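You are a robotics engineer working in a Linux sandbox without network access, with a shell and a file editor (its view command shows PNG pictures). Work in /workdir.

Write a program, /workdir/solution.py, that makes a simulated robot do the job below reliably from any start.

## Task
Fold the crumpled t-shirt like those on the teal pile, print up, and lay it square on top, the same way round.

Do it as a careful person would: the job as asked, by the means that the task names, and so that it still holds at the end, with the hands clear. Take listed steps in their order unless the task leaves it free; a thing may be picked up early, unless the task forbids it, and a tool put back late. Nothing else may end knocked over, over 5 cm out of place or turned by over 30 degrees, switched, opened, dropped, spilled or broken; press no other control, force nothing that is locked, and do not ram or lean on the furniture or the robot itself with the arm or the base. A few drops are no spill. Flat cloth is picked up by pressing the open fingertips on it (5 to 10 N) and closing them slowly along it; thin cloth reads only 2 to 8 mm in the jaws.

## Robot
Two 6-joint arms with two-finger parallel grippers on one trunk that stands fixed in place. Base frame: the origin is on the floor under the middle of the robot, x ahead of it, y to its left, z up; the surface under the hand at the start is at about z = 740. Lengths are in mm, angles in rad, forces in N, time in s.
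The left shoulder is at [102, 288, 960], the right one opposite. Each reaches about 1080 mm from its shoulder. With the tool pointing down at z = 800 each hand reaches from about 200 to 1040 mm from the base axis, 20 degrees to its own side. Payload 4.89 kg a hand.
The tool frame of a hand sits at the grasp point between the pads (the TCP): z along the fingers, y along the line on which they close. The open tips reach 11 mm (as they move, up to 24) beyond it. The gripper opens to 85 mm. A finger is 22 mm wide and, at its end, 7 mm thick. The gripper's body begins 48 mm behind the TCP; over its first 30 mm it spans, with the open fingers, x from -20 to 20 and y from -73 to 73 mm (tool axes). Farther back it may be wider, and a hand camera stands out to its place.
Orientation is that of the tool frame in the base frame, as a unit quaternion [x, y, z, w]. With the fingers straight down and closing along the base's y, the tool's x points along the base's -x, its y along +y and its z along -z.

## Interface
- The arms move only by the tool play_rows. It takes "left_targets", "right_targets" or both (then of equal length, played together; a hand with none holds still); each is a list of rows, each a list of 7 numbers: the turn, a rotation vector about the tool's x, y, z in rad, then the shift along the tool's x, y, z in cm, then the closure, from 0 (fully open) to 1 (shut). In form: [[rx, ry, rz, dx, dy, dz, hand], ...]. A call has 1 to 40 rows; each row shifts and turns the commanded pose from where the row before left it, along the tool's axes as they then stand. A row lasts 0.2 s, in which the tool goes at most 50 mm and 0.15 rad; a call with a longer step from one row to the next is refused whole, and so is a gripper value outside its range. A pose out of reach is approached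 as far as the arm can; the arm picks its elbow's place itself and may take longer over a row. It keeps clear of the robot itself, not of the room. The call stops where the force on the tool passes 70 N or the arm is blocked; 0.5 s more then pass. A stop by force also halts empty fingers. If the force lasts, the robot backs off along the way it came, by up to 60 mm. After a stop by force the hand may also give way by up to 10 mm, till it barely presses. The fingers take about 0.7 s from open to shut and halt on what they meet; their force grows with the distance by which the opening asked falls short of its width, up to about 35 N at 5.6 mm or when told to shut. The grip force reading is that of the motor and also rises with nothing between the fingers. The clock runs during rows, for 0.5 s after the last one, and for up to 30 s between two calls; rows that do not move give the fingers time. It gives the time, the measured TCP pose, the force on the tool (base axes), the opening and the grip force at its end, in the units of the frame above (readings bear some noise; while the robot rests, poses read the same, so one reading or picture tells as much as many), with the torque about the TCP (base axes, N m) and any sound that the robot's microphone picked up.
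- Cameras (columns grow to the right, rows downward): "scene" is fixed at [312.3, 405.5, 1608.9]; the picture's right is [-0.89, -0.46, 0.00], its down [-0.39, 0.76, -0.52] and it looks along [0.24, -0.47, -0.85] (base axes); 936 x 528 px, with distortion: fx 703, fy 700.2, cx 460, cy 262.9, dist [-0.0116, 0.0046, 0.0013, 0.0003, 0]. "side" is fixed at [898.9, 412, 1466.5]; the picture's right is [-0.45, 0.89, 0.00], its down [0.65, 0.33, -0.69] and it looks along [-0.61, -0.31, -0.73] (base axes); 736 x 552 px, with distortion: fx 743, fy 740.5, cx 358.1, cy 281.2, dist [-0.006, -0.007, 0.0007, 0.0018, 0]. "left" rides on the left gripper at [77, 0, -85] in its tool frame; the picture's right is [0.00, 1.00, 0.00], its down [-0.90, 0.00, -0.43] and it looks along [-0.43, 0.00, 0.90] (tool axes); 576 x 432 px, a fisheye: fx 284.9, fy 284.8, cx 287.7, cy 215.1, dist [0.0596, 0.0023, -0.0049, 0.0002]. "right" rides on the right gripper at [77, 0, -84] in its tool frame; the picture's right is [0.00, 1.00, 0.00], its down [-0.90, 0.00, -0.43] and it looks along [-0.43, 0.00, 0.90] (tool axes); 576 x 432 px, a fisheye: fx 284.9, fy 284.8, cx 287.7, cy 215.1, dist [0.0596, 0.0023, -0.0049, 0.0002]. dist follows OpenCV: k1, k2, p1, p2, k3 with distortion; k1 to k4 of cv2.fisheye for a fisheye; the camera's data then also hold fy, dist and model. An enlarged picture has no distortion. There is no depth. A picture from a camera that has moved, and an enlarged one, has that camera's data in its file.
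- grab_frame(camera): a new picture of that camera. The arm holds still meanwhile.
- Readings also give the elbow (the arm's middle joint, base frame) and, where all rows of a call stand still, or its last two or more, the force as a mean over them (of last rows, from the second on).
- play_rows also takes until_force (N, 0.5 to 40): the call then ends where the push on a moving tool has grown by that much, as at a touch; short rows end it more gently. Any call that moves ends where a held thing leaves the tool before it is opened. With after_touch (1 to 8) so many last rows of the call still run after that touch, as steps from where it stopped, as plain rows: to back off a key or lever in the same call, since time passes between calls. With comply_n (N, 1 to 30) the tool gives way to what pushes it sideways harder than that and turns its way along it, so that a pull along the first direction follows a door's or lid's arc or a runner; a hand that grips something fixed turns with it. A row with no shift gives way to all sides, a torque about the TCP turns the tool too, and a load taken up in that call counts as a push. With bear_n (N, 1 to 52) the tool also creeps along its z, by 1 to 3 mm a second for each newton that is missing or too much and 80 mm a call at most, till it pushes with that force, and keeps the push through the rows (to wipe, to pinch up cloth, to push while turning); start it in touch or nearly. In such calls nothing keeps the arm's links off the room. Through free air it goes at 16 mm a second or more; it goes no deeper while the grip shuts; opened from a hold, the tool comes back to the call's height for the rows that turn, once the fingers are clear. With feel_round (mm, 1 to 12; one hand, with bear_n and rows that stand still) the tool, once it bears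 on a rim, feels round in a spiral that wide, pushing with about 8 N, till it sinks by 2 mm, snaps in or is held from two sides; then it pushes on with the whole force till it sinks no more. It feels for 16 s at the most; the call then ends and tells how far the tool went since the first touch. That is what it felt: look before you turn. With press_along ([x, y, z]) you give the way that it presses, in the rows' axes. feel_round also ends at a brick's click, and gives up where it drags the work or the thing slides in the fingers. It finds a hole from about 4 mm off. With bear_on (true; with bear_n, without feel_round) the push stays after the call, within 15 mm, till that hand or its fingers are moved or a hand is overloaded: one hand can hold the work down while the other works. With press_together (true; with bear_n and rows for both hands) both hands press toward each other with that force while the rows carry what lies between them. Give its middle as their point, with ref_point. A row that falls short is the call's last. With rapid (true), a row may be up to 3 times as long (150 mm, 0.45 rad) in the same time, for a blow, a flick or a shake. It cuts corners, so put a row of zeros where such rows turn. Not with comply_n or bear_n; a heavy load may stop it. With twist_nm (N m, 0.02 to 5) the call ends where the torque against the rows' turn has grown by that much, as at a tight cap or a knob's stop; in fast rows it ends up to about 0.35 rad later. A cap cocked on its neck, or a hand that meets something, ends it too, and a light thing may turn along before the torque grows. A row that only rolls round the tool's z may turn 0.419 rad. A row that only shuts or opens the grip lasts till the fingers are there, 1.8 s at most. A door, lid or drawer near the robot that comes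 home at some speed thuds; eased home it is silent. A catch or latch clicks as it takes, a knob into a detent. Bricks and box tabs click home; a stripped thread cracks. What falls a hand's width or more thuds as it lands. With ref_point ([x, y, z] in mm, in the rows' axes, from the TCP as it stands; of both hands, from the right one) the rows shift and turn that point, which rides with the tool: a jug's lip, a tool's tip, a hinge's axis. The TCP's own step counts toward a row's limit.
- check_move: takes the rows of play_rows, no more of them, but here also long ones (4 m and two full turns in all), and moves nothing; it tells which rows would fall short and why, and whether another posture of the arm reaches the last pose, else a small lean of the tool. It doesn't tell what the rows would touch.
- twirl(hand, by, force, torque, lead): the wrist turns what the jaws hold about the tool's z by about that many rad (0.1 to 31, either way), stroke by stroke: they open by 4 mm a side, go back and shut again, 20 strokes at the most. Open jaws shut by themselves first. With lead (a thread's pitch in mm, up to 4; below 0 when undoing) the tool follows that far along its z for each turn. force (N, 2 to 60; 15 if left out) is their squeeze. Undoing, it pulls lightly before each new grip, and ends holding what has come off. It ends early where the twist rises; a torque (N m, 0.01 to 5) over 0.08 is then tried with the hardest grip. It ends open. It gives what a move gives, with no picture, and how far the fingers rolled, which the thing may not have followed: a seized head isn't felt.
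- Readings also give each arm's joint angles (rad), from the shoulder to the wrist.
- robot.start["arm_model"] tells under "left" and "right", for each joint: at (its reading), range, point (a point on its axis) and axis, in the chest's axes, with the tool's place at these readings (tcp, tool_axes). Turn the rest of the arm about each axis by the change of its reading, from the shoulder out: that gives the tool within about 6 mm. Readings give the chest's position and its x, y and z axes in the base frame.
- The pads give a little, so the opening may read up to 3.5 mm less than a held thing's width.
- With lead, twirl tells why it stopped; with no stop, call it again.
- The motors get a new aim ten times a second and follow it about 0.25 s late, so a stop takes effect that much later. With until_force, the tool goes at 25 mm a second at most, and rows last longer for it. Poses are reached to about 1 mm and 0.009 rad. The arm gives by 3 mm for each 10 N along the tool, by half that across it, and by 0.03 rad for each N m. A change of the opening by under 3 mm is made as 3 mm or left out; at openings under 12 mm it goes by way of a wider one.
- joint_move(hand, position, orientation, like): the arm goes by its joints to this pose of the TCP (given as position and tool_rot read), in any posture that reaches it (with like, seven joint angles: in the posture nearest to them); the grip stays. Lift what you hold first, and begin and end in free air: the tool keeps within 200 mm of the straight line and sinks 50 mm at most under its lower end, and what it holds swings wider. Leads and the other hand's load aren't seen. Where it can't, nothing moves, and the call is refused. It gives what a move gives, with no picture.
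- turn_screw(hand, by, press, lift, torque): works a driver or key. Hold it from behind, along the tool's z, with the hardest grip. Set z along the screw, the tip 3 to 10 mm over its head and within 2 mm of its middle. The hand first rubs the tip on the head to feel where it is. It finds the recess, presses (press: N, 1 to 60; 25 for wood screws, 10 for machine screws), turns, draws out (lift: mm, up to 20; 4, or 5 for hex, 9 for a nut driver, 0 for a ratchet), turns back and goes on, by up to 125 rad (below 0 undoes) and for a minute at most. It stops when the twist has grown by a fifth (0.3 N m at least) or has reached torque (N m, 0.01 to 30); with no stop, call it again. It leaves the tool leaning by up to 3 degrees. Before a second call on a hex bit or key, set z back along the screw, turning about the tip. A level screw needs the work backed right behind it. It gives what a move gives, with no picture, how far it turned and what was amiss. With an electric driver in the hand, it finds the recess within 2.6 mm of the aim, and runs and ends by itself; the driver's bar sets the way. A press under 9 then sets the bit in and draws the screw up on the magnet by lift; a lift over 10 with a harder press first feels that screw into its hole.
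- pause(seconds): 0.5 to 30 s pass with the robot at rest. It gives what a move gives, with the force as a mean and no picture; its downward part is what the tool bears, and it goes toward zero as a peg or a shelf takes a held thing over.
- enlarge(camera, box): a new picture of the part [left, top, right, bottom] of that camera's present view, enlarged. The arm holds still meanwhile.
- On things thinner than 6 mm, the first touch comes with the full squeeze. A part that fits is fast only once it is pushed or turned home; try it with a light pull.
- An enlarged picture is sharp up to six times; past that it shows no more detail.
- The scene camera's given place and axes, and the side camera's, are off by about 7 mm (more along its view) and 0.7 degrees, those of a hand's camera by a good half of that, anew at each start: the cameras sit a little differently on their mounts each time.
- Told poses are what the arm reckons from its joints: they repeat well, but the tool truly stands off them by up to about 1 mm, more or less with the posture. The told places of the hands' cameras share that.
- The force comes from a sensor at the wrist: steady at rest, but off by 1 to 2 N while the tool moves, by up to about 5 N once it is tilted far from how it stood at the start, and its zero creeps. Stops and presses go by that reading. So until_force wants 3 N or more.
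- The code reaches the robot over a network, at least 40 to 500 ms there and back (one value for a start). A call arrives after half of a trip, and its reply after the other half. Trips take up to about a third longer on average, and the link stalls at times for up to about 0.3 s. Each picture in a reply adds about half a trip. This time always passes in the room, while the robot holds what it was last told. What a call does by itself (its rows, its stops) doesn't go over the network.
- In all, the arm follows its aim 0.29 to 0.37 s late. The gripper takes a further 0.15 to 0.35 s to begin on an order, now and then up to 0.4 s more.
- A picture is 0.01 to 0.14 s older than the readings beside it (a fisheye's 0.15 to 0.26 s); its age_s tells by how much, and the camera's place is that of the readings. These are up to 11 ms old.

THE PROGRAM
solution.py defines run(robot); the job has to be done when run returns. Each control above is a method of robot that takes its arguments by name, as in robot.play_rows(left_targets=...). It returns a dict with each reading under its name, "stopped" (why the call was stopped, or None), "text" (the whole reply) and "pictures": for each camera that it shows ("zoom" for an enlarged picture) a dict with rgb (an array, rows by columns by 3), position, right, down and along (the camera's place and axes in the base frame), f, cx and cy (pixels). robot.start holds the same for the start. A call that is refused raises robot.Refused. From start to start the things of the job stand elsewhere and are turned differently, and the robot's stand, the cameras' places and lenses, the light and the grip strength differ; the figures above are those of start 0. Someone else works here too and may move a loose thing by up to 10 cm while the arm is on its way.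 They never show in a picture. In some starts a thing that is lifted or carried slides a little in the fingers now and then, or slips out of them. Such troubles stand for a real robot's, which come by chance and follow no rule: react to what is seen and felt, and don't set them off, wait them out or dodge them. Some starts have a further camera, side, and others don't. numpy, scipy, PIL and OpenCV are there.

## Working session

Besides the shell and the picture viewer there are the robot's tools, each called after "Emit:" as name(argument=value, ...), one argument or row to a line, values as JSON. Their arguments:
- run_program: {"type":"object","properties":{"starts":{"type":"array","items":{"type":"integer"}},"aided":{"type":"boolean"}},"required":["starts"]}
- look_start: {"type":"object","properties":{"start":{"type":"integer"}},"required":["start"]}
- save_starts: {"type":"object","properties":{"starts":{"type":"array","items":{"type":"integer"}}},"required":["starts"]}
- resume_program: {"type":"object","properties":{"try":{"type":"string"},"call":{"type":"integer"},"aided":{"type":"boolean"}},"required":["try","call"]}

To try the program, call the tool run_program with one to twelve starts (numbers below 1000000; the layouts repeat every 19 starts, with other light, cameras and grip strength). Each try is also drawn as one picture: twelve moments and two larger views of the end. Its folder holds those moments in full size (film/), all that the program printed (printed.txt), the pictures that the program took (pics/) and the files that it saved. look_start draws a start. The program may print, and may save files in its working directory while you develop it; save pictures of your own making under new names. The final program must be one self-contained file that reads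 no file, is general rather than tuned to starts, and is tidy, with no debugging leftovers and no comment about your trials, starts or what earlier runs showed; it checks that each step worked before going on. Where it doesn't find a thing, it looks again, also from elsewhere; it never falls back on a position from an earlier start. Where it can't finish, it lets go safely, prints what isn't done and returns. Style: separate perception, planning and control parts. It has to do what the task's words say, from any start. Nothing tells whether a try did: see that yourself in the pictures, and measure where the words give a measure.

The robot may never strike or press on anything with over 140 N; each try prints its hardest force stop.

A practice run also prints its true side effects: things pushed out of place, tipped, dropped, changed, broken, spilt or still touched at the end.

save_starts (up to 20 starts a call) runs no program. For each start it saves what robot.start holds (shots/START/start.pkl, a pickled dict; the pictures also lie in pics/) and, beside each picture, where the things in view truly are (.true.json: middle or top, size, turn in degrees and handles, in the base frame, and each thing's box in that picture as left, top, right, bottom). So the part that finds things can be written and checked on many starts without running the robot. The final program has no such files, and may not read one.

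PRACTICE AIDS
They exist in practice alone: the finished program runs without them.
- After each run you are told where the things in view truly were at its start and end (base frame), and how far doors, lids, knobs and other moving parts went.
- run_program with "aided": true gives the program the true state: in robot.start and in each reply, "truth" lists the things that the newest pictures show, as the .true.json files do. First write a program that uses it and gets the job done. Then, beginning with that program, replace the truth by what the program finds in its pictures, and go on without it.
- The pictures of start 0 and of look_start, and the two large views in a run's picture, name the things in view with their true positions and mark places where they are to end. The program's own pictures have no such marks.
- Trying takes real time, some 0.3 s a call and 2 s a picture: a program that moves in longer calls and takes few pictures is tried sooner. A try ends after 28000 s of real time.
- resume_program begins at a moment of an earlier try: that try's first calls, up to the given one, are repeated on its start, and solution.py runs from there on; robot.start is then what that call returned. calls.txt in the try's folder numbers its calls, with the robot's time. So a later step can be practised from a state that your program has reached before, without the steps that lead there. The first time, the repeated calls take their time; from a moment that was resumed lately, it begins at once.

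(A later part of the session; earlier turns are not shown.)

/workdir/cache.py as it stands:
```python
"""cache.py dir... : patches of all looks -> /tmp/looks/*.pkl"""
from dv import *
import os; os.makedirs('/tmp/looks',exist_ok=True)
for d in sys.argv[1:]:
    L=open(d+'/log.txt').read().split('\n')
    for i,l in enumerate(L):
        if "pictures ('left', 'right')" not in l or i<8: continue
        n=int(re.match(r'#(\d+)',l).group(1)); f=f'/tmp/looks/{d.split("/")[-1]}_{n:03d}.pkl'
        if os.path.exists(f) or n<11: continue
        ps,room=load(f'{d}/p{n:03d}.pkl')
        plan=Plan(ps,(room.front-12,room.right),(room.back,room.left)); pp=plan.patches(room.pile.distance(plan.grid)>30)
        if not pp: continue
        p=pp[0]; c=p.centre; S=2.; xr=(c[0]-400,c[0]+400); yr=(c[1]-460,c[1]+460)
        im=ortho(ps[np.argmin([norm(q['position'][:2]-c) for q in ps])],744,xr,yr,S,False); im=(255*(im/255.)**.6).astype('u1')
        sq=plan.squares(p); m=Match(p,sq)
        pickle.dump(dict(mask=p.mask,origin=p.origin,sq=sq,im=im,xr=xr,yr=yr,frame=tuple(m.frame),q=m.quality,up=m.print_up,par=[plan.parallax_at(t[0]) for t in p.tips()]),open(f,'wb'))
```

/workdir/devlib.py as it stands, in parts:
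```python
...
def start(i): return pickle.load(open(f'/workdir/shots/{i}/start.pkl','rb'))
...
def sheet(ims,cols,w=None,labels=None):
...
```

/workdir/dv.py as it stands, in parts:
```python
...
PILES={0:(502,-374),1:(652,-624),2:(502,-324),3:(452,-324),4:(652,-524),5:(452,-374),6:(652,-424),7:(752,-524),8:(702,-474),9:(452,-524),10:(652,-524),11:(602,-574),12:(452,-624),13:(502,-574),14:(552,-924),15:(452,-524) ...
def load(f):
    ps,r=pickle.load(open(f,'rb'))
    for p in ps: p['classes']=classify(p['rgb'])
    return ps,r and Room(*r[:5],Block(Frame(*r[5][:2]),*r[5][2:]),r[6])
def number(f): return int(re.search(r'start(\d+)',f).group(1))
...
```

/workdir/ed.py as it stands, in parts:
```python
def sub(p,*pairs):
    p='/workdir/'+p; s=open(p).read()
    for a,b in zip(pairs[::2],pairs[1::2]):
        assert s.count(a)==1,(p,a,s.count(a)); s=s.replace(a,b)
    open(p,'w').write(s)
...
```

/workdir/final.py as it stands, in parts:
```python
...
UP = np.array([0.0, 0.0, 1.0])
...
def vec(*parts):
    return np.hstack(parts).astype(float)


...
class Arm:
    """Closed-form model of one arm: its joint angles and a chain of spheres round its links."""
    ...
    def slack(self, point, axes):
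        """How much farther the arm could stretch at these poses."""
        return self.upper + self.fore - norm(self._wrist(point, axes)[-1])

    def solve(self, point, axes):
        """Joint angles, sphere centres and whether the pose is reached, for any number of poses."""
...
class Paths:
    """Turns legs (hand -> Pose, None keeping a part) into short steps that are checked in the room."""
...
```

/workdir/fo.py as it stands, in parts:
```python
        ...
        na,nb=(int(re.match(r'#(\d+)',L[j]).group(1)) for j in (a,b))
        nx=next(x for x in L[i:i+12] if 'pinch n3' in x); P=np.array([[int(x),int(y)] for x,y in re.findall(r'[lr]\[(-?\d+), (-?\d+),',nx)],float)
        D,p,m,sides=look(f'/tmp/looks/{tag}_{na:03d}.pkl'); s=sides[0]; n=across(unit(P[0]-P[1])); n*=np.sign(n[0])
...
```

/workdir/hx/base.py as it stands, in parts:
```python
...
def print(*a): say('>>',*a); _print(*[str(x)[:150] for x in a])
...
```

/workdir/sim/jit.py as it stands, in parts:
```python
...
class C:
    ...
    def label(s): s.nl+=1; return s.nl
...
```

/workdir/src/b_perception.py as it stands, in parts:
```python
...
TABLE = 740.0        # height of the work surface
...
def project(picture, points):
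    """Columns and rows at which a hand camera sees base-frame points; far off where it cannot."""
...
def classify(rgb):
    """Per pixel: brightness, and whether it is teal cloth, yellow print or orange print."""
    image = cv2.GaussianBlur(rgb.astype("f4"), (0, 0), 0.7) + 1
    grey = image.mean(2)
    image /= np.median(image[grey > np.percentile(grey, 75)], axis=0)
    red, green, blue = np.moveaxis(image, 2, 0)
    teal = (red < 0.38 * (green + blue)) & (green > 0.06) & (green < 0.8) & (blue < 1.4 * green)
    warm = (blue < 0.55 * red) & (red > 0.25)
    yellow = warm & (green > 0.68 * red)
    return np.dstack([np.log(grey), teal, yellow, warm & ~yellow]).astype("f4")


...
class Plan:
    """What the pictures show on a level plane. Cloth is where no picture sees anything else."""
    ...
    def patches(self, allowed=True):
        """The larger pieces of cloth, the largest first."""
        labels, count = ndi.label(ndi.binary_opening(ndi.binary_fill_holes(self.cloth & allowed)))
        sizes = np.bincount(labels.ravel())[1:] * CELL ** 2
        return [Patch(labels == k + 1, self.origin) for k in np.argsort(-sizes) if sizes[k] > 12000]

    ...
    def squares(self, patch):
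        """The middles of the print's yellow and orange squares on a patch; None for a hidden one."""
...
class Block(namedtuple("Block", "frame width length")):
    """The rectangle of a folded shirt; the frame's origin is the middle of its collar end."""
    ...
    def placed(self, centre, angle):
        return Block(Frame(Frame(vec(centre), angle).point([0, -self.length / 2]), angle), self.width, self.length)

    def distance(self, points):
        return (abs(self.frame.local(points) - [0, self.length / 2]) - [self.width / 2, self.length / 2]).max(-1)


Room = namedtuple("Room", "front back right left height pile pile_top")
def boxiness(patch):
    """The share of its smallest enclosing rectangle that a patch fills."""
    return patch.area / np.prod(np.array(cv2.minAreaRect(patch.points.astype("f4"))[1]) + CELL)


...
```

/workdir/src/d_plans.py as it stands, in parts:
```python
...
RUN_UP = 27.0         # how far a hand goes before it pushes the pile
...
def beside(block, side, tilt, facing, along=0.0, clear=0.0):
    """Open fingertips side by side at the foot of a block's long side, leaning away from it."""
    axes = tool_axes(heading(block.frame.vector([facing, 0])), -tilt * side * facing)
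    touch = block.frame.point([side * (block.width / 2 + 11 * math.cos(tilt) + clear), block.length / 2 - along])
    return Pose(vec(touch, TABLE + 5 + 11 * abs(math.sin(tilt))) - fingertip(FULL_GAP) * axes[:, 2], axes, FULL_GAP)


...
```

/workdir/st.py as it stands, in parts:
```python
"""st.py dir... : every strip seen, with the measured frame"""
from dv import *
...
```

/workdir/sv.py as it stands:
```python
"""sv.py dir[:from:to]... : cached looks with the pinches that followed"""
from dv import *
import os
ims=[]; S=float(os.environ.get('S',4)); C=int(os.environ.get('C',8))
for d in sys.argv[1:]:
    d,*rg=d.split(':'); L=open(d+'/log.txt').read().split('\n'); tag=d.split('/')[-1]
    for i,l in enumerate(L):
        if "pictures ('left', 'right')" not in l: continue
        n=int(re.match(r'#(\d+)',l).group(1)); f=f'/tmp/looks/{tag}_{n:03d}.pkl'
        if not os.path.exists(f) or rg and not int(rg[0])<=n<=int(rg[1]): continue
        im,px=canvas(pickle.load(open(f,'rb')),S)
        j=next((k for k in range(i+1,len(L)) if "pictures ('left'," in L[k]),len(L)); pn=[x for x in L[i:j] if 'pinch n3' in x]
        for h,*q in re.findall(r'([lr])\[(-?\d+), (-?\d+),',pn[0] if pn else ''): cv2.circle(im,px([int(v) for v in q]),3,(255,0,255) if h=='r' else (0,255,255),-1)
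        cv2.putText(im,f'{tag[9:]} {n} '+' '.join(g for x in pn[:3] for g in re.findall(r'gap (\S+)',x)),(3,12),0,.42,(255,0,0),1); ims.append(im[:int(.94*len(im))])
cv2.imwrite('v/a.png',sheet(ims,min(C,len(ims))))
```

View /workdir/runs/027_start44/film.png

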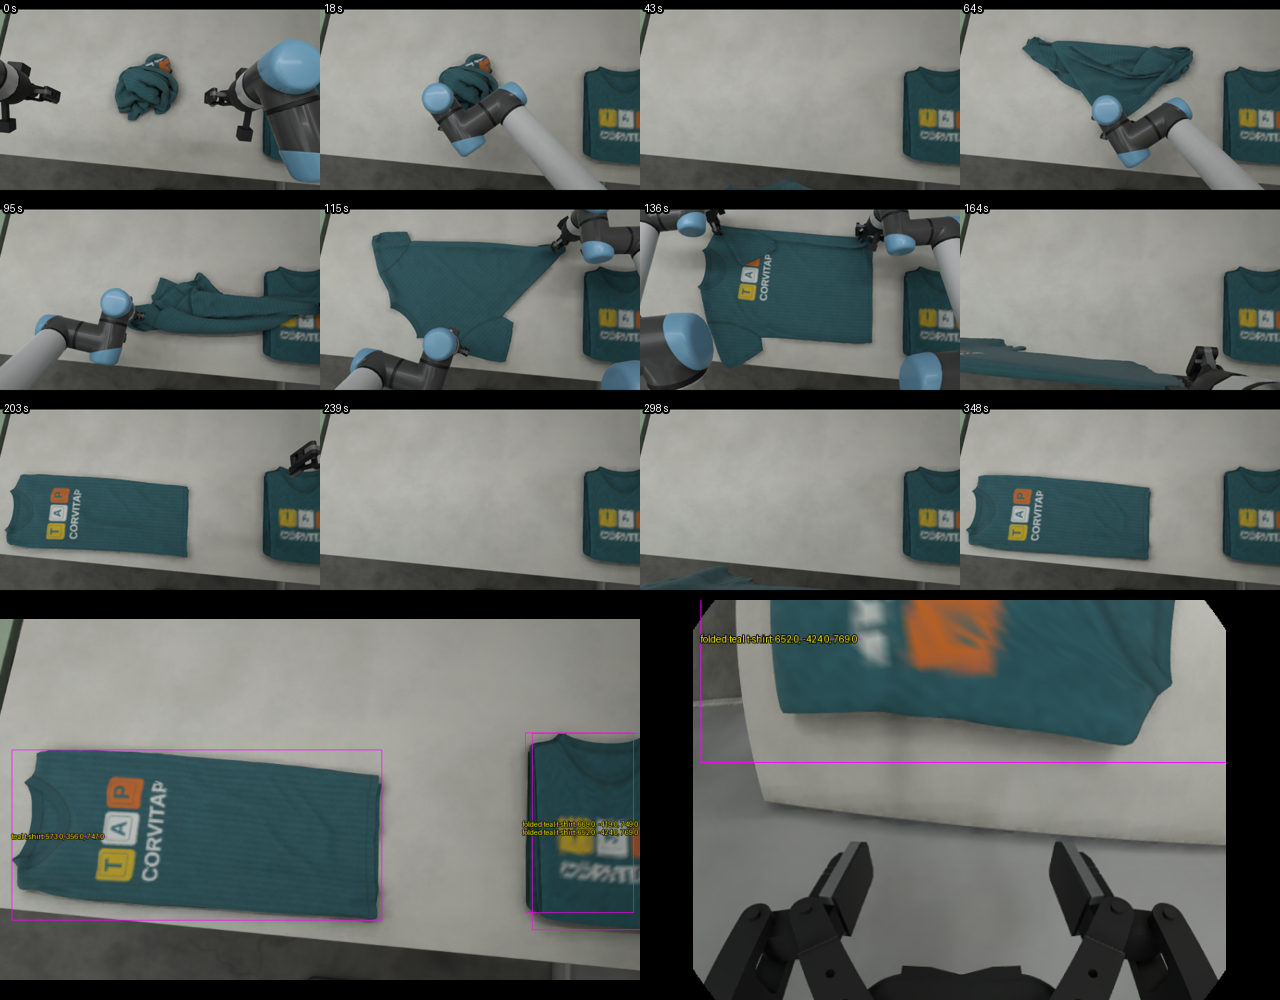

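```bash
cd /workdir; export OMP_NUM_THREADS=1; python3 - <<'EOF'
from dv import *
rows=[]
for f in sorted(glob.glob('runs/0*_start*/log.txt')):
    for l in open(f):
        m=re.match(r'room \[(.*?)\] pile \[(.*?)\]',l)
        if m:
            r=np.array(m.group(1).split(),float); p=np.array(m.group(2).split(),float); t=PILES[number(f)%19]
            rows.append((f.split('/')[1],r[0]-(t[0]-255),r[1]-(t[0]+545),r[2]-(t[1]-268),r[3]-(t[1]+1188),p[0]-t[0],p[1]-t[1])); break
seen={}
for r in rows: seen[r[0].split('_')[1]]=r
for r in seen.values(): print(r[0],[int(x) for x in r[1:]],end='; ')
EOF
sed -i 's/^        plan=Plan(ps,(room.front/        if room is None: continue\n        plan=Plan(ps,(room.front/' cache.py; python3 cache.py runs/027_start* ; S=4.6 C=10 python3 sv.py runs/027_start45 runs/027_start49 runs/027_start51
```

```text
021_start0 [-6, -23, -5, 6, -12, -9]; 008_start1 [-6, -17, 2, 4, -8, -3]; 009_start11 [8, 0, 0, 5, -6, -1]; 021_start12 [2, 0, 11, 1, -4, 2]; 009_start13 [-3, -2, -12, -13, -4, -10]; 021_start14 [1, 2, -4, 4, -4, -4]; 006_start15 [8, -18, 7, -9, -3, -7]; 021_start16 [-2, 8, 4, 3, -6, -6]; 006_start17 [12, -5, 20, 1, -2, -3]; 006_start18 [-7, -33, 25, 0, -10, 5]; 006_start3 [14, -15, 11, -5, -5, 0]; 021_start7 [-7, -3, -11, -21, -6, -10]; 021_start4 [-9, -14, 7, -3, -8, -1]; 023_start20 [0, 16, -7, -2, -4, -7]; 023_start21 [0, 1, 5, 19, -1, -3]; 022_start22 [-10, -12, -7, 1, -13, -8]; 022_start24 [-1, 0, -2, 9, -9, -7]; 022_start25 [3, 4, 6, 14, -2, -1]; 023_start27 [-5, -4, 8, 1, -6, -1]; 022_start28 [5, -3, -2, 3, -3, -5]; 022_start30 [-7, 0, 12, 5, -3, 0]; 023_start31 [-1, 3, -7, 4, -5, -5]; 022_start32 [3, -2, 9, 20, -3, 2]; 023_start33 [-2, -7, 8, 10, -5, -3]; 022_start35 [-2, 5, -2, 6, -6, -5]; 026_start40 [-3, -5, 2, 1, -8, -2]; 026_start46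 [-5, -4, -4, -17, -5, -8]; 026_start50 [-4, -6, -4, -2, -7, -8]; 026_start52 [-2, -4, 8, 7, -3, -6]; 026_start54 [-11, -4, 16, 12, -7, -1]; 027_start41 [-43, -12, -1, 13, -9, -8]; 027_start42 [0, -8, 7, 0, -6, -3]; 027_start44 [-3, -2, -18, 2, -6, 2]; 027_start45 [-7, -33, 4, -6, -11, -4]; 027_start49 [-4, -6, 6, 8, -6, -2]; 027_start51 [6, 7, -12, -13, -1, -11]; 
```

View /workdir/v/a.png

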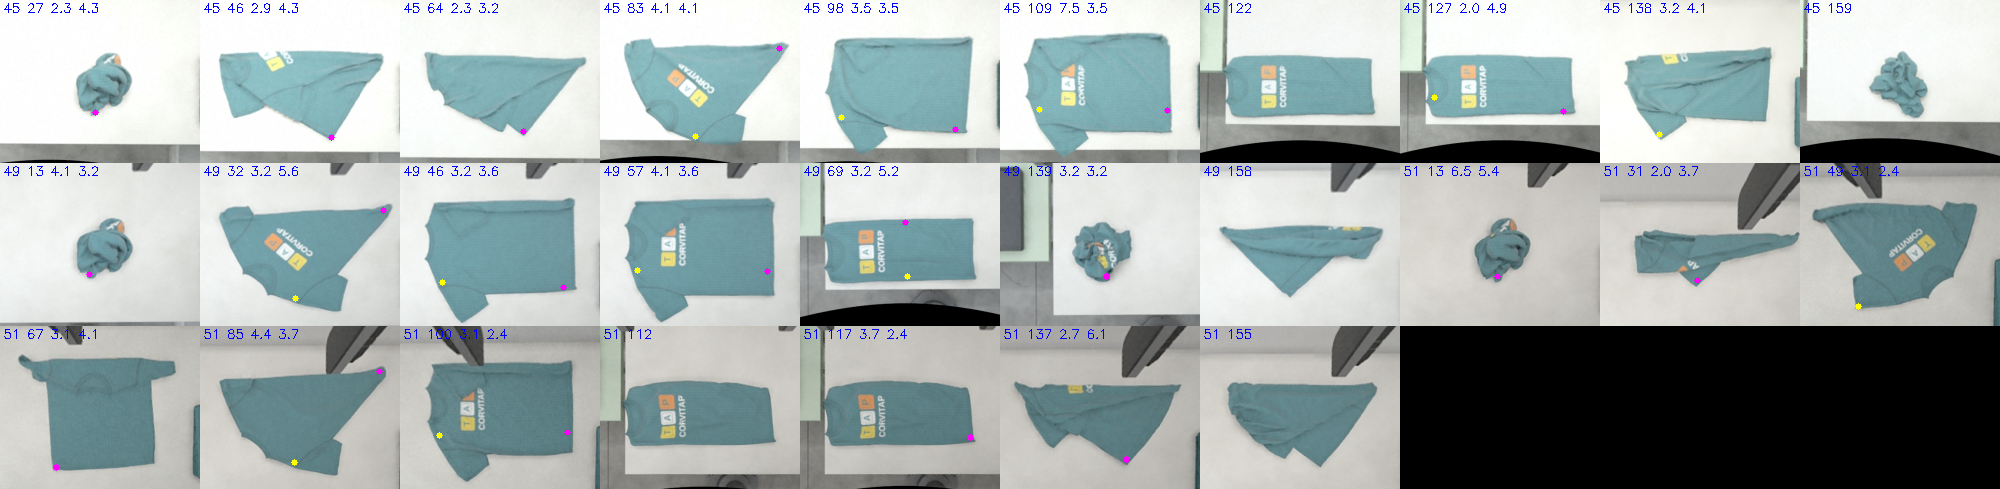

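```bash
cd /workdir; export OMP_NUM_THREADS=1; python3 - <<'EOF'
from dv import *
ims=[]
for d,n in (('027_start45',122),('027_start51',112)):
    ps,room=load(f'runs/{d}/p{n:03d}.pkl'); plan=Plan(ps,(room.front-12,room.right),(room.back,room.left)); patch=plan.patches(room.pile.distance(plan.grid)>30)[0]
    print(plan.squares(patch),boxiness(patch),plan.yellow.sum()*9,plan.orange.sum()*9)
    for p in ps:
        u,v=project(p,vec(patch.centre+[0,100],744)); u,v=int(u),int(v)
        sl=np.s_[max(v-70,0):max(v-70,0)+140,max(u-100,0):max(u-100,0)+200]
        im=p['rgb'][sl][:,:,::-1]; c=p['classes'][sl]; m=np.dstack([c[...,1]*200,c[...,2]*255+c[...,3]*100,(c[...,2]+c[...,3])*255]).astype('u1')
        ims+= [cv2.resize(np.ascontiguousarray(x),(400,280),interpolation=cv2.INTER_NEAREST) for x in (im,m)]
        img=cv2.GaussianBlur(p['rgb'].astype('f4'),(0,0),.7)+1; g=img.mean(2); print(np.median(img[g>np.percentile(g,75)],axis=0))
cv2.imwrite('v/a.png',sheet(ims,4))
EOF
head -32 runs/027_start45/log.txt | cut -c1-150 | grep -v truth
```

```text
[array([595. , 455.5]), None] 0.9172397548961433 10440 4725
[227.78165 231.52286 223.22324]
[233.32199 234.5585  221.37546]
[array([440.5, 412. ]), array([580., 427.])] 0.9214064671739454 9261 8496
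[172.75111 169.8369  161.38588]
[170.64822 169.50314 161.62021]
#1 survey/travel n3 real 1 clk 1.5  l[469, 330, 1388] F[-0.1, 0.1, -0.4] gap 85.3 gf 0.1 r[468, -330, 1388] F[0.2, -0.5, -0.7] gap 85.3 gf 0.2
#3 pictures ('left', 'right')
#4 survey/travel n1 real 5 clk 2.6  l[498, 329, 1423] F[0.4, 0.2, -0.4] gap 85.3 gf 0.0 r[499, -329, 1423] F[0.1, -0.6, -0.3] gap 85.3 gf 0.1
#6 pictures ('left', 'right')
#7 close_pictures/travel n3 real 8 clk 4.7  l[483, 452, 1320] F[0.9, -0.1, 0.3] gap 85.3 gf 0.0 r[753, -316, 1177] F[0.0, 0.7, 0.6] gap 85.3 gf 0.1
#8 pictures ['right']
#9 close_pictures/travel n2 real 10 clk 5.9  l[483, 449, 1320] F[0.3, 0.5, 0.0] gap 85.3 gf 0.0 r[751, -559, 1176] F[-0.6, -0.1, 0.4] gap 85.3 gf 0.0
#10 pictures ['right']
>> Looking again: that is not the pile.
#11 close_pictures/travel n4 real 13 clk 7.8  l[772, 15, 1174] F[0.2, -0.2, -0.1] gap 85.3 gf 0.1 r[482, -449, 1320] F[0.7, -0.3, -0.3] gap 85.3 gf 0.
#12 pictures ['left']
#13 close_pictures/travel n2 real 15 clk 9.1  l[773, 257, 1175] F[-0.2, 0.1, 0.6] gap 85.3 gf 0.0 r[483, -450, 1320] F[0.6, 0.0, 0.0] gap 85.3 gf 0.1
#14 pictures ['left']
>> Looking again: the pile's print is not in view.
#15 survey/travel n3 real 18 clk 11.6  l[471, 78, 1388] F[-0.1, -0.1, 0.2] gap 85.3 gf 0.1 r[468, -580, 1389] F[-0.2, -0.7, -0.3] gap 85.3 gf 0.0
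#17 pictures ('left', 'right')
#18 survey/travel n1 real 23 clk 13.6  l[499, 80, 1422] F[0.4, 0.2, 0.0] gap 85.3 gf 0.1 r[500, -580, 1422] F[0.3, -0.3, -0.7] gap 85.3 gf 0.0
#20 pictures ('left', 'right')
#21 close_pictures/travel n4 real 28 clk 15.8  l[482, 450, 1318] F[0.0, -0.5, -0.5] gap 85.3 gf 0.2 r[746, -308, 1176] F[-0.2, -0.4, -0.4] gap 85.3 gf
#22 pictures ['right']
#23 close_pictures/travel n2 real 30 clk 17.2  l[482, 449, 1321] F[0.1, 0.1, 0.3] gap 85.3 gf 0.1 r[745, -553, 1177] F[0.7, -0.5, -0.1] gap 85.3 gf 0.
#24 pictures ['right']
room [ 490. 1264. -788.  658.  740.] pile [ 741. -528.] 90.8 [280. 353.] 765
#25 look/travel n4 real 35 clk 20.2  l[546, 302, 1416] F[-0.1, 0.5, 0.2] gap 85.3 gf 0.1 r[544, -178, 1417] F[0.3, -0.1, -0.5] gap 85.3 gf 0.3
#27 pictures ('left', 'right')
match 248 up False area 40860.0 [] ['hc', '']
#28 take_tip/pinch n6 real 51 clk 23.5  r[642, 94, 790] F[0.1, -0.2, 0.2] gap 48.4 gf 0.1
#29 take_tip/pinch n2 real 62 clk 24.7  r[641, 96, 768] F[0.0, 0.0, 0.8] gap 48.4 gf 0.6
#30 take_tip/pinch n3 real 116 clk 29.6  r[642, 96, 768] F[-0.8, -0.4, 7.8] gap 2.3 gf 24.2
DO draw_out
```

View /workdir/v/a.png

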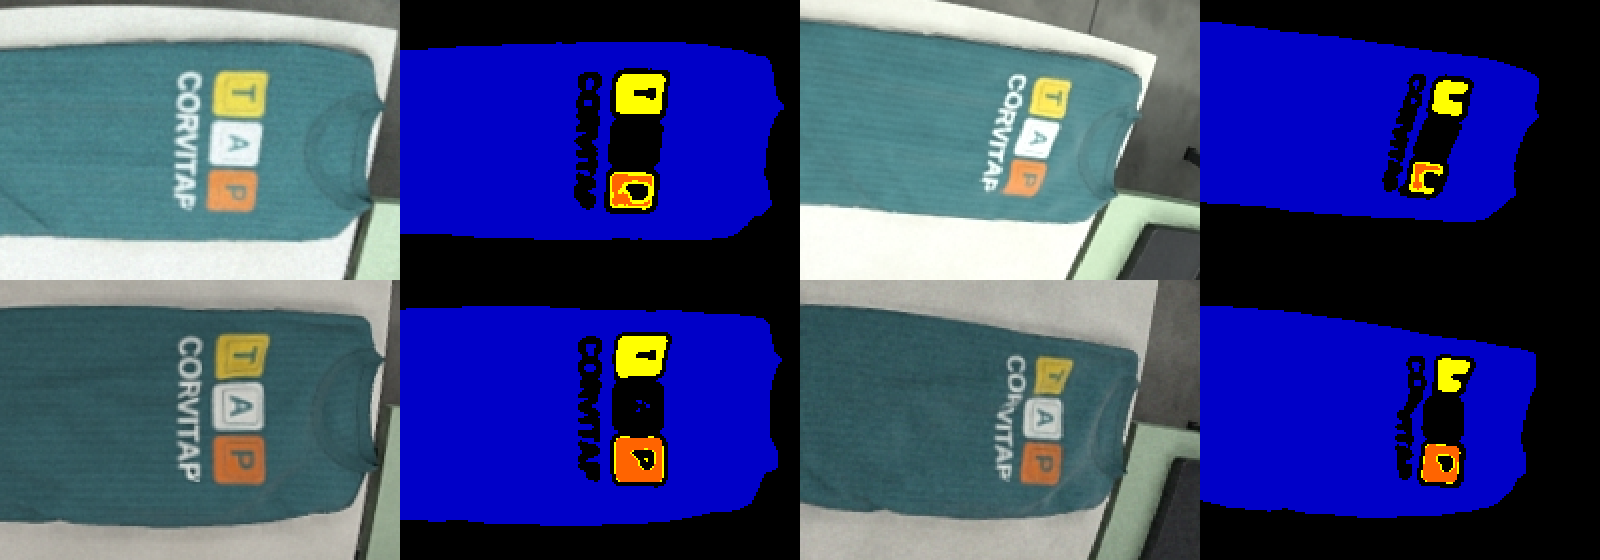

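```bash
cd /workdir; export OMP_NUM_THREADS=1; python3 - <<'EOF'
from dv import *
import os
out={}
for d in sorted(glob.glob('runs/0*_start*')):
    if not os.path.exists(d+'/p008.pkl') or number(d) in out: continue
    try: ps=pickle.load(open(d+'/p008.pkl','rb'))[0]+pickle.load(open(d+'/p010.pkl','rb'))[0]
    except Exception as e: continue
    res=[]
    for p in ps:
        img=cv2.GaussianBlur(p['rgb'].astype('f4'),(0,0),.7)+1; g=img.mean(2); w=np.median(img[g>np.percentile(g,75)],axis=0); img/=w
        r,gr,b=np.moveaxis(img,2,0); warm=(b<.68*r)&(r>.25); lab,n=ndi.label(ndi.binary_opening(warm,iterations=1))
        sz=np.bincount(lab.ravel())[1:]; bl=[lab==k+1 for k in np.argsort(-sz)[:2]]
        bl=sorted(bl,key=lambda m:-np.median((gr/r)[m]))
        if len(bl)<2: continue
        h=(gr-b)/np.maximum(r-b,.01); teal=(r<.42*(gr+b))&(gr>.06)&(gr<.9)&(b<1.4*gr); teal=ndi.binary_erosion(teal,iterations=3)
        res.append([w.mean()/100]+[np.median(x[m]) for m in bl for x in (gr/r,h,b/r)]+[np.percentile((r/(gr+b))[teal],90),np.percentile(gr[teal],95)])
    out[number(d)]=np.mean(res,0)
print('start white | yellow g/r h b/r | orange g/r h b/r | teal r g')
A=np.array(list(out.values())); print(len(A)); print(A.min(0).round(2)); print(np.median(A,0).round(2)); print(A.max(0).round(2))
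for k,v in sorted(out.items(),key=lambda kv:-kv[1][4])[:5]: print(k,v.round(2))
EOF
```

```text
start white | yellow g/r h b/r | orange g/r h b/r | teal r g
36
[1.42 0.88 0.81 0.36 0.59 0.37 0.35 0.28 0.46]
[1.83 0.89 0.83 0.37 0.6  0.38 0.37 0.3  0.49]
[2.53 0.93 0.87 0.42 0.63 0.4  0.41 0.31 0.52]
1 [2.53 0.93 0.87 0.42 0.63 0.39 0.41 0.29 0.52]
45 [2.33 0.9  0.83 0.38 0.62 0.4  0.37 0.31 0.5 ]
20 [2.02 0.9  0.84 0.38 0.62 0.4  0.38 0.3  0.49]
27 [2.01 0.9  0.83 0.39 0.62 0.39 0.38 0.3  0.51]
35 [2.18 0.9  0.83 0.38 0.61 0.38 0.38 0.3  0.5 ]
```

```bash
cd /workdir; export OMP_NUM_THREADS=1; python3 - <<'EOF'
from ed import sub
sub('src/b_perception.py','yellow = warm & (green > 0.68 * red)','yellow = warm & (green - blue > 0.63 * (red - blue))')
from dv import *
import ast
for d in sorted(glob.glob('runs/02[367]_start*')):
    L=open(d+'/log.txt').read().split('\n')
    for i,l in enumerate(L):
        if l!='DO roll': continue
        j=next(j for j in range(i,0,-1) if L[j].startswith('folded')); k=next((k for k in range(i,len(L)) if L[k].startswith('STACK')),None)
        if k is None: continue
        seen=np.array(re.search(r'\[(.*?)\]',L[j]).group(1).split(),float)
        T=[ast.literal_eval(x[9:]) for x in L[j:i] if x.startswith('   truth')][-1]; E=[ast.literal_eval(x[9:]) for x in L[i:k] if x.startswith('   truth')][-1]
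        ps=next(x for x in L[i:j:-1] if x.startswith('pile')); 
        rows=[(x.split()[1],[int(a) for a in re.findall(r'[lr]\[(-?\d+),',x)]) for x in L[i:k] if x.startswith('#') and 'roll' in x and len(re.findall(r'[lr]\[',x))==2]
        pin=[r for n,r in rows if n=='roll/pinch'][-1]; end=[r for n,r in rows if n=='roll'][-2]
        print(d[5:],'strip seen',seen[0],'true',T[0][0][0],'| pile seen',ps[5:13],'true',T[1][0][0],E[1][0][0],'| pinch',pin,np.mean(pin),'end',end,np.mean(end),'| packet',E[0][0][0],'neck',E[0][1][0],'far',E[0][0][0]-E[1][0][0], E[0][2] if len(E[0])>2 else '')
EOF
```

```text
Traceback (most recent call last):
  File "<stdin>", line 15, in <module>
IndexError: list index out of range
```

```bash
cd /workdir; export OMP_NUM_THREADS=1; grep -A14 "DO roll" runs/027_start49/log.txt | cut -c1-330; cat > rb.py <<'EOF'
from dv import *
import ast
for d in sys.argv[1:]:
    L=open(d+'/log.txt').read().split('\n')
    for i,l in enumerate(L):
        if l!='DO roll': continue
        j=next(j for j in range(i,0,-1) if L[j].startswith('folded')); k=next((k for k in range(i,len(L)) if L[k].startswith('STACK')),None)
        if k is None: continue
        seen=np.array(re.search(r'\[(.*?)\]',L[j]).group(1).split(),float)
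        T=[ast.literal_eval(x[9:]) for x in L[j:i] if x.startswith('   truth')][-1]; E=[ast.literal_eval(x[9:]) for x in L[i:k] if x.startswith('   truth')][-1]
        ps=next(x for x in L[i:j:-1] if x.startswith('pile')); 
        rows=[(x.split()[1],[int(a) for a in re.findall(r'[lr]\[(-?\d+),',x)]) for x in L[i:k] if x.startswith('#') and 'roll' in x and len(re.findall(r'[lr]\[',x))==2]
        pin=[r for n,r in rows if n=='roll/pinch'][-1]; end=[r for n,r in rows if n=='stack/roll'][-2]
        print(d[5:],'strip seen',seen[0],'true',T[0][0][0],'| pile seen',ps[5:11],'true',T[1][0][0],E[1][0][0],'| pinch',pin,np.mean(pin),'end',end,np.mean(end),'| packet',E[0][0][0],'neck',E[0][1][0],'far',E[0][0][0]-E[1][0][0])
EOF
python3 rb.py runs/02[67]_start*
```

```text
DO roll
#93 roll/pinch n7 real 1225 clk 193.4  l[398, 240, 792] F[-0.2, 0.7, 1.0] gap 48.0 gf 0.0 r[642, 243, 787] F[-0.4, -0.2, -0.6] gap 48.4 gf 0.1
#94 roll/pinch n2 real 1246 clk 195.6  l[396, 239, 769] F[-0.6, -0.3, 0.4] gap 48.0 gf 0.0 r[645, 245, 766] F[-0.7, -0.3, 2.1] gap 48.4 gf 0.4
#95 roll/pinch n3 real 1333 clk 203.2  l[397, 239, 767] F[-3.1, 1.9, 15.3] gap 3.2 gf 7.8 r[646, 246, 769] F[-1.5, -0.7, 6.8] gap 5.2 gf 25.6
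#96 pinch/tighten n2 real 1354 clk 204.9  l[397, 239, 767] F[-4.4, 0.8, 18.9] gap 2.4 gf 38.9
#97 stack/roll n2 real 1374 clk 206.2  l[397, 238, 790] F[-0.5, 1.0, -0.2] gap 2.4 gf 38.9 r[645, 245, 790] F[-0.9, 0.1, -0.4] gap 5.2 gf 24.5
#98 roll/stretch n1 real 1391 clk 207.2  l[393, 238, 790] F[0.0, 1.2, 0.3] gap 2.4 gf 39.1 r[649, 245, 790] F[-1.3, 0.4, -0.4] gap 5.2 gf 24.7
#99 stack/roll n18 real 1468 clk 212.2  l[408, -422, 822] F[0.1, 1.0, 0.3] gap 2.4 gf 38.9 r[673, -420, 824] F[-1.3, 0.6, -0.2] gap 5.2 gf 24.4
#100 stack/roll n1 real 1485 clk 213.8  l[408, -422, 821] F[-0.7, 0.9, 0.7] gap 30.4 gf 0.1 r[673, -420, 824] F[-1.2, 0.2, -0.4] gap 30.0 gf 0.0
#101 stack/roll n3 real 1499 clk 215.2  l[408, -421, 891] F[0.2, 0.2, -0.4] gap 30.4 gf 0.0 r[672, -420, 894] F[-1.2, 0.3, -0.4] gap 30.0 gf 0.0
#102 close_pictures/travel n7 real 1502 clk 218.5  l[483, 452, 1315] F[0.0, 0.3, -0.1] gap 85.3 gf 0.0 r[540, -196, 1177] F[-0.4, 0.0, -0.2] gap 84.8 gf 0.0
   truth [[[554.0, -267.0, 789.0], [564.0, -64.0, 777.0], [[413.0, -84.0, 778.0], [398.0, -433.0, 789.0], [690.0, -432.0, 792.0], [691.0, -78.0, 788.0]]], [[533.0, -256.0, 769.0], None, None], [[531.0, -240.0, 749.0], None, None]]
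#103 pictures ['right']
#104 close_pictures/travel n2 real 1506 clk 220.1  l[482, 450, 1320] F[-0.1, 0.5, -0.6] gap 85.3 gf 0.1 r[540, -434, 1177] F[-0.6, 0.2, 0.2] gap 84.8 gf 0.1
   truth [[[554.0, -267.0, 789.0], [564.0, -64.0, 777.0], [[413.0, -84.0, 778.0], [398.0, -433.0, 789.0], [690.0, -432.0, 792.0], [691.0, -78.0, 788.0]]], [[533.0, -256.0, 769.0], None, None]]
026_start40 strip seen 534.0 true 532.0 | pile seen [ 538. true 542.0 542.0 | pinch [654, 419] 536.5 end [665, 427] 546.0 | packet 551.0 neck 573.0 far 9.0
026_start46 strip seen 623.0 true 622.0 | pile seen [ 629. true 631.0 631.0 | pinch [747, 503] 625.0 end [742, 508] 625.0 | packet 643.0 neck 667.0 far 12.0
026_start50 strip seen 524.0 true 523.0 | pile seen [ 531. true 534.0 534.0 | pinch [406, 652] 529.0 end [413, 668] 540.5 | packet 532.0 neck 521.0 far -2.0
026_start52 strip seen 536.0 true 536.0 | pile seen [545.  true 546.0 546.0 | pinch [417, 659] 538.0 end [428, 668] 548.0 | packet 546.0 neck 573.0 far 0.0
026_start54 strip seen 623.0 true 620.0 | pile seen [640.  true 638.0 639.0 | pinch [505, 742] 623.5 end [517, 753] 635.0 | packet 648.0 neck 671.0 far 9.0
026_start54 strip seen 626.0 true 622.0 | pile seen [648.  true 645.0 645.0 | pinch [508, 742] 625.0 end [530, 760] 645.0 | packet 647.0 neck 674.0 far 2.0
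026_start54 strip seen 623.0 true 622.0 | pile seen [638.  true 636.0 636.0 | pinch [508, 740] 624.0 end [520, 752] 636.0 | packet 646.0 neck 675.0 far 10.0
027_start41 strip seen 537.0 true 536.0 | pile seen [ 549. true 553.0 553.0 | pinch [667, 420] 543.5 end [683, 435] 559.0 | packet 560.0 neck 558.0 far 7.0
027_start49 strip seen 521.0 true 525.0 | pile seen [ 529. true 533.0 533.0 | pinch [397, 646] 521.5 end [408, 673] 540.5 | packet 554.0 neck 564.0 far 21.0
```

```bash
cd /workdir; export OMP_NUM_THREADS=1; python3 - <<'EOF'
from dv import *
for k in (3,0,6,8,9,4,7,13,11,12,1,16,14):
    paths=Paths(pickle.load(open(f'shots/{k}/start.pkl','rb'))); x,y=PILES[k]
    pile=Block(None,284,356).placed((x-6,y),math.pi/2); paths.room=Room(x-255,x+545,y-268,y+1188,TABLE,pile,TABLE)
    out=[]
    for tilt in (0.12,0,-.12,-.24,-.36,-.48):
        p=beside(pile,-np.sign(1),tilt,-1,clear=5+RUN_UP); c=[]
        for dz in (0,130):
            j,s,r=paths.arms['right'].solve(p.point+dz*UP,p.axes); g=s[:,1]-paths.room.right-Arm.RADII; c.append((g.min(),g.argmin(),r and paths.arms['right'].slack(p.point+dz*UP,p.axes)>20))
        out.append(f"{tilt}:{min(c)[0]:.0f}@{min(c)[1]}{'' if all(a[2] for a in c) else 'X'}")
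    print(k,PILES[k],out)
EOF
grep -h -A1 "DO slide_pile" runs/02[67]_start*/log.txt | grep fetch | cut -c1-110
```

```text
3 (452, -324) ['0.12:-51@10', '0:-31@10', '-0.12:-11@10', '-0.24:8@10', '-0.36:26@10', '-0.48:44@10']
0 (502, -374) ['0.12:-47@10', '0:-25@10', '-0.12:-4@10', '-0.24:16@10', '-0.36:36@10', '-0.48:55@10']
6 (652, -424) ['0.12:-61@10', '0:-37@10', '-0.12:-13@10', '-0.24:10@10', '-0.36:32@10', '-0.48:54@10']
8 (702, -474) ['0.12:-57@10', '0:-33@10', '-0.12:-8@10', '-0.24:15@10', '-0.36:38@10', '-0.48:60@10']
9 (452, -524) ['0.12:-2@17', '0:27@10', '-0.12:50@10', '-0.24:67@15', '-0.36:81@15', '-0.48:95@12']
4 (652, -524) ['0.12:-40@10', '0:-16@10', '-0.12:8@10', '-0.24:32@10', '-0.36:54@10', '-0.48:76@10']
7 (752, -524) ['0.12:-54@10', '0:-29@10', '-0.12:-5@10', '-0.24:20@10', '-0.36:43@10', '-0.48:66@10']
13 (502, -574) ['0.12:-2@17', '0:24@10', '-0.12:48@10', '-0.24:67@15', '-0.36:81@15', '-0.48:95@12']
11 (602, -574) ['0.12:-22@10', '0:2@10', '-0.12:27@10', '-0.24:50@10', '-0.36:72@10', '-0.48:93@10']
12 (452, -624) ['0.12:-2@17', '0:28@17', '-0.12:53@15', '-0.24:67@15', '-0.36:81@15', '-0.48:95@12']
1 (652, -624) ['0.12:-23@10', '0:3@10', '-0.12:28@10', '-0.24:52@10', '-0.36:74@10', '-0.48:95@12']
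16 (702, -674) ['0.12:-23@10', '0:3@10', '-0.12:28@10', '-0.24:53@10', '-0.36:76@10', '-0.48:95@12']
14 (552, -924) ['0.12:-2@17', '0:28@17', '-0.12:53@15', '-0.24:67@15', '-0.36:81@15', '-0.48:95@12']
#255 fetch_pile/slide_pile n4 real 4050 clk 623.3  r[495, -507, 891] F[0.3, -0.2, -0.4] gap 84.8 gf 0.0
#258 fetch_pile/slide_pile n4 real 3686 clk 564.4  r[698, -663, 889] F[0.0, -0.5, -0.2] gap 85.1 gf 0.0
#74 fetch_pile/slide_pile n4 real 799 clk 130.4  r[446, -815, 885] F[0.5, 0.0, -0.3] gap 85.2 gf 0.0
#335 fetch_pile/slide_pile n5 real 5046 clk 747.6  r[550, -65, 887] F[-0.8, 0.0, 0.2] gap 85.2 gf 0.0
#103 fetch_pile/slide_pile n4 real 1237 clk 202.3  l[691, 565, 889] F[0.0, 0.5, 1.2] gap 85.1 gf 0.2
#505 fetch_pile/slide_pile n4 real 6901 clk 1100.4  l[684, 560, 888] F[0.7, -0.3, 0.7] gap 85.1 gf 0.0
#777 fetch_pile/slide_pile n4 real 10443 clk 1679.8  l[687, 564, 888] F[1.4, -1.2, 0.6] gap 85.1 gf 0.1
#73 fetch_pile/slide_pile n4 real 1116 clk 136.8  r[443, -515, 891] F[0.4, 0.7, -0.2] gap 85.2 gf 0.0
#82 fetch_pile/slide_pile n4 real 1447 clk 184.8 stopped in row 4 (right hand): the arm was blocked; the comma
#156 fetch_pile/slide_pile n4 real 2442 clk 347.3 stopped in row 4 (right hand): the arm was blocked; the comm
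#74 fetch_pile/slide_pile n4 real 1156 clk 152.3  r[600, -760, 886] F[-0.3, 0.1, 0.3] gap 85.3 gf 0.0
```

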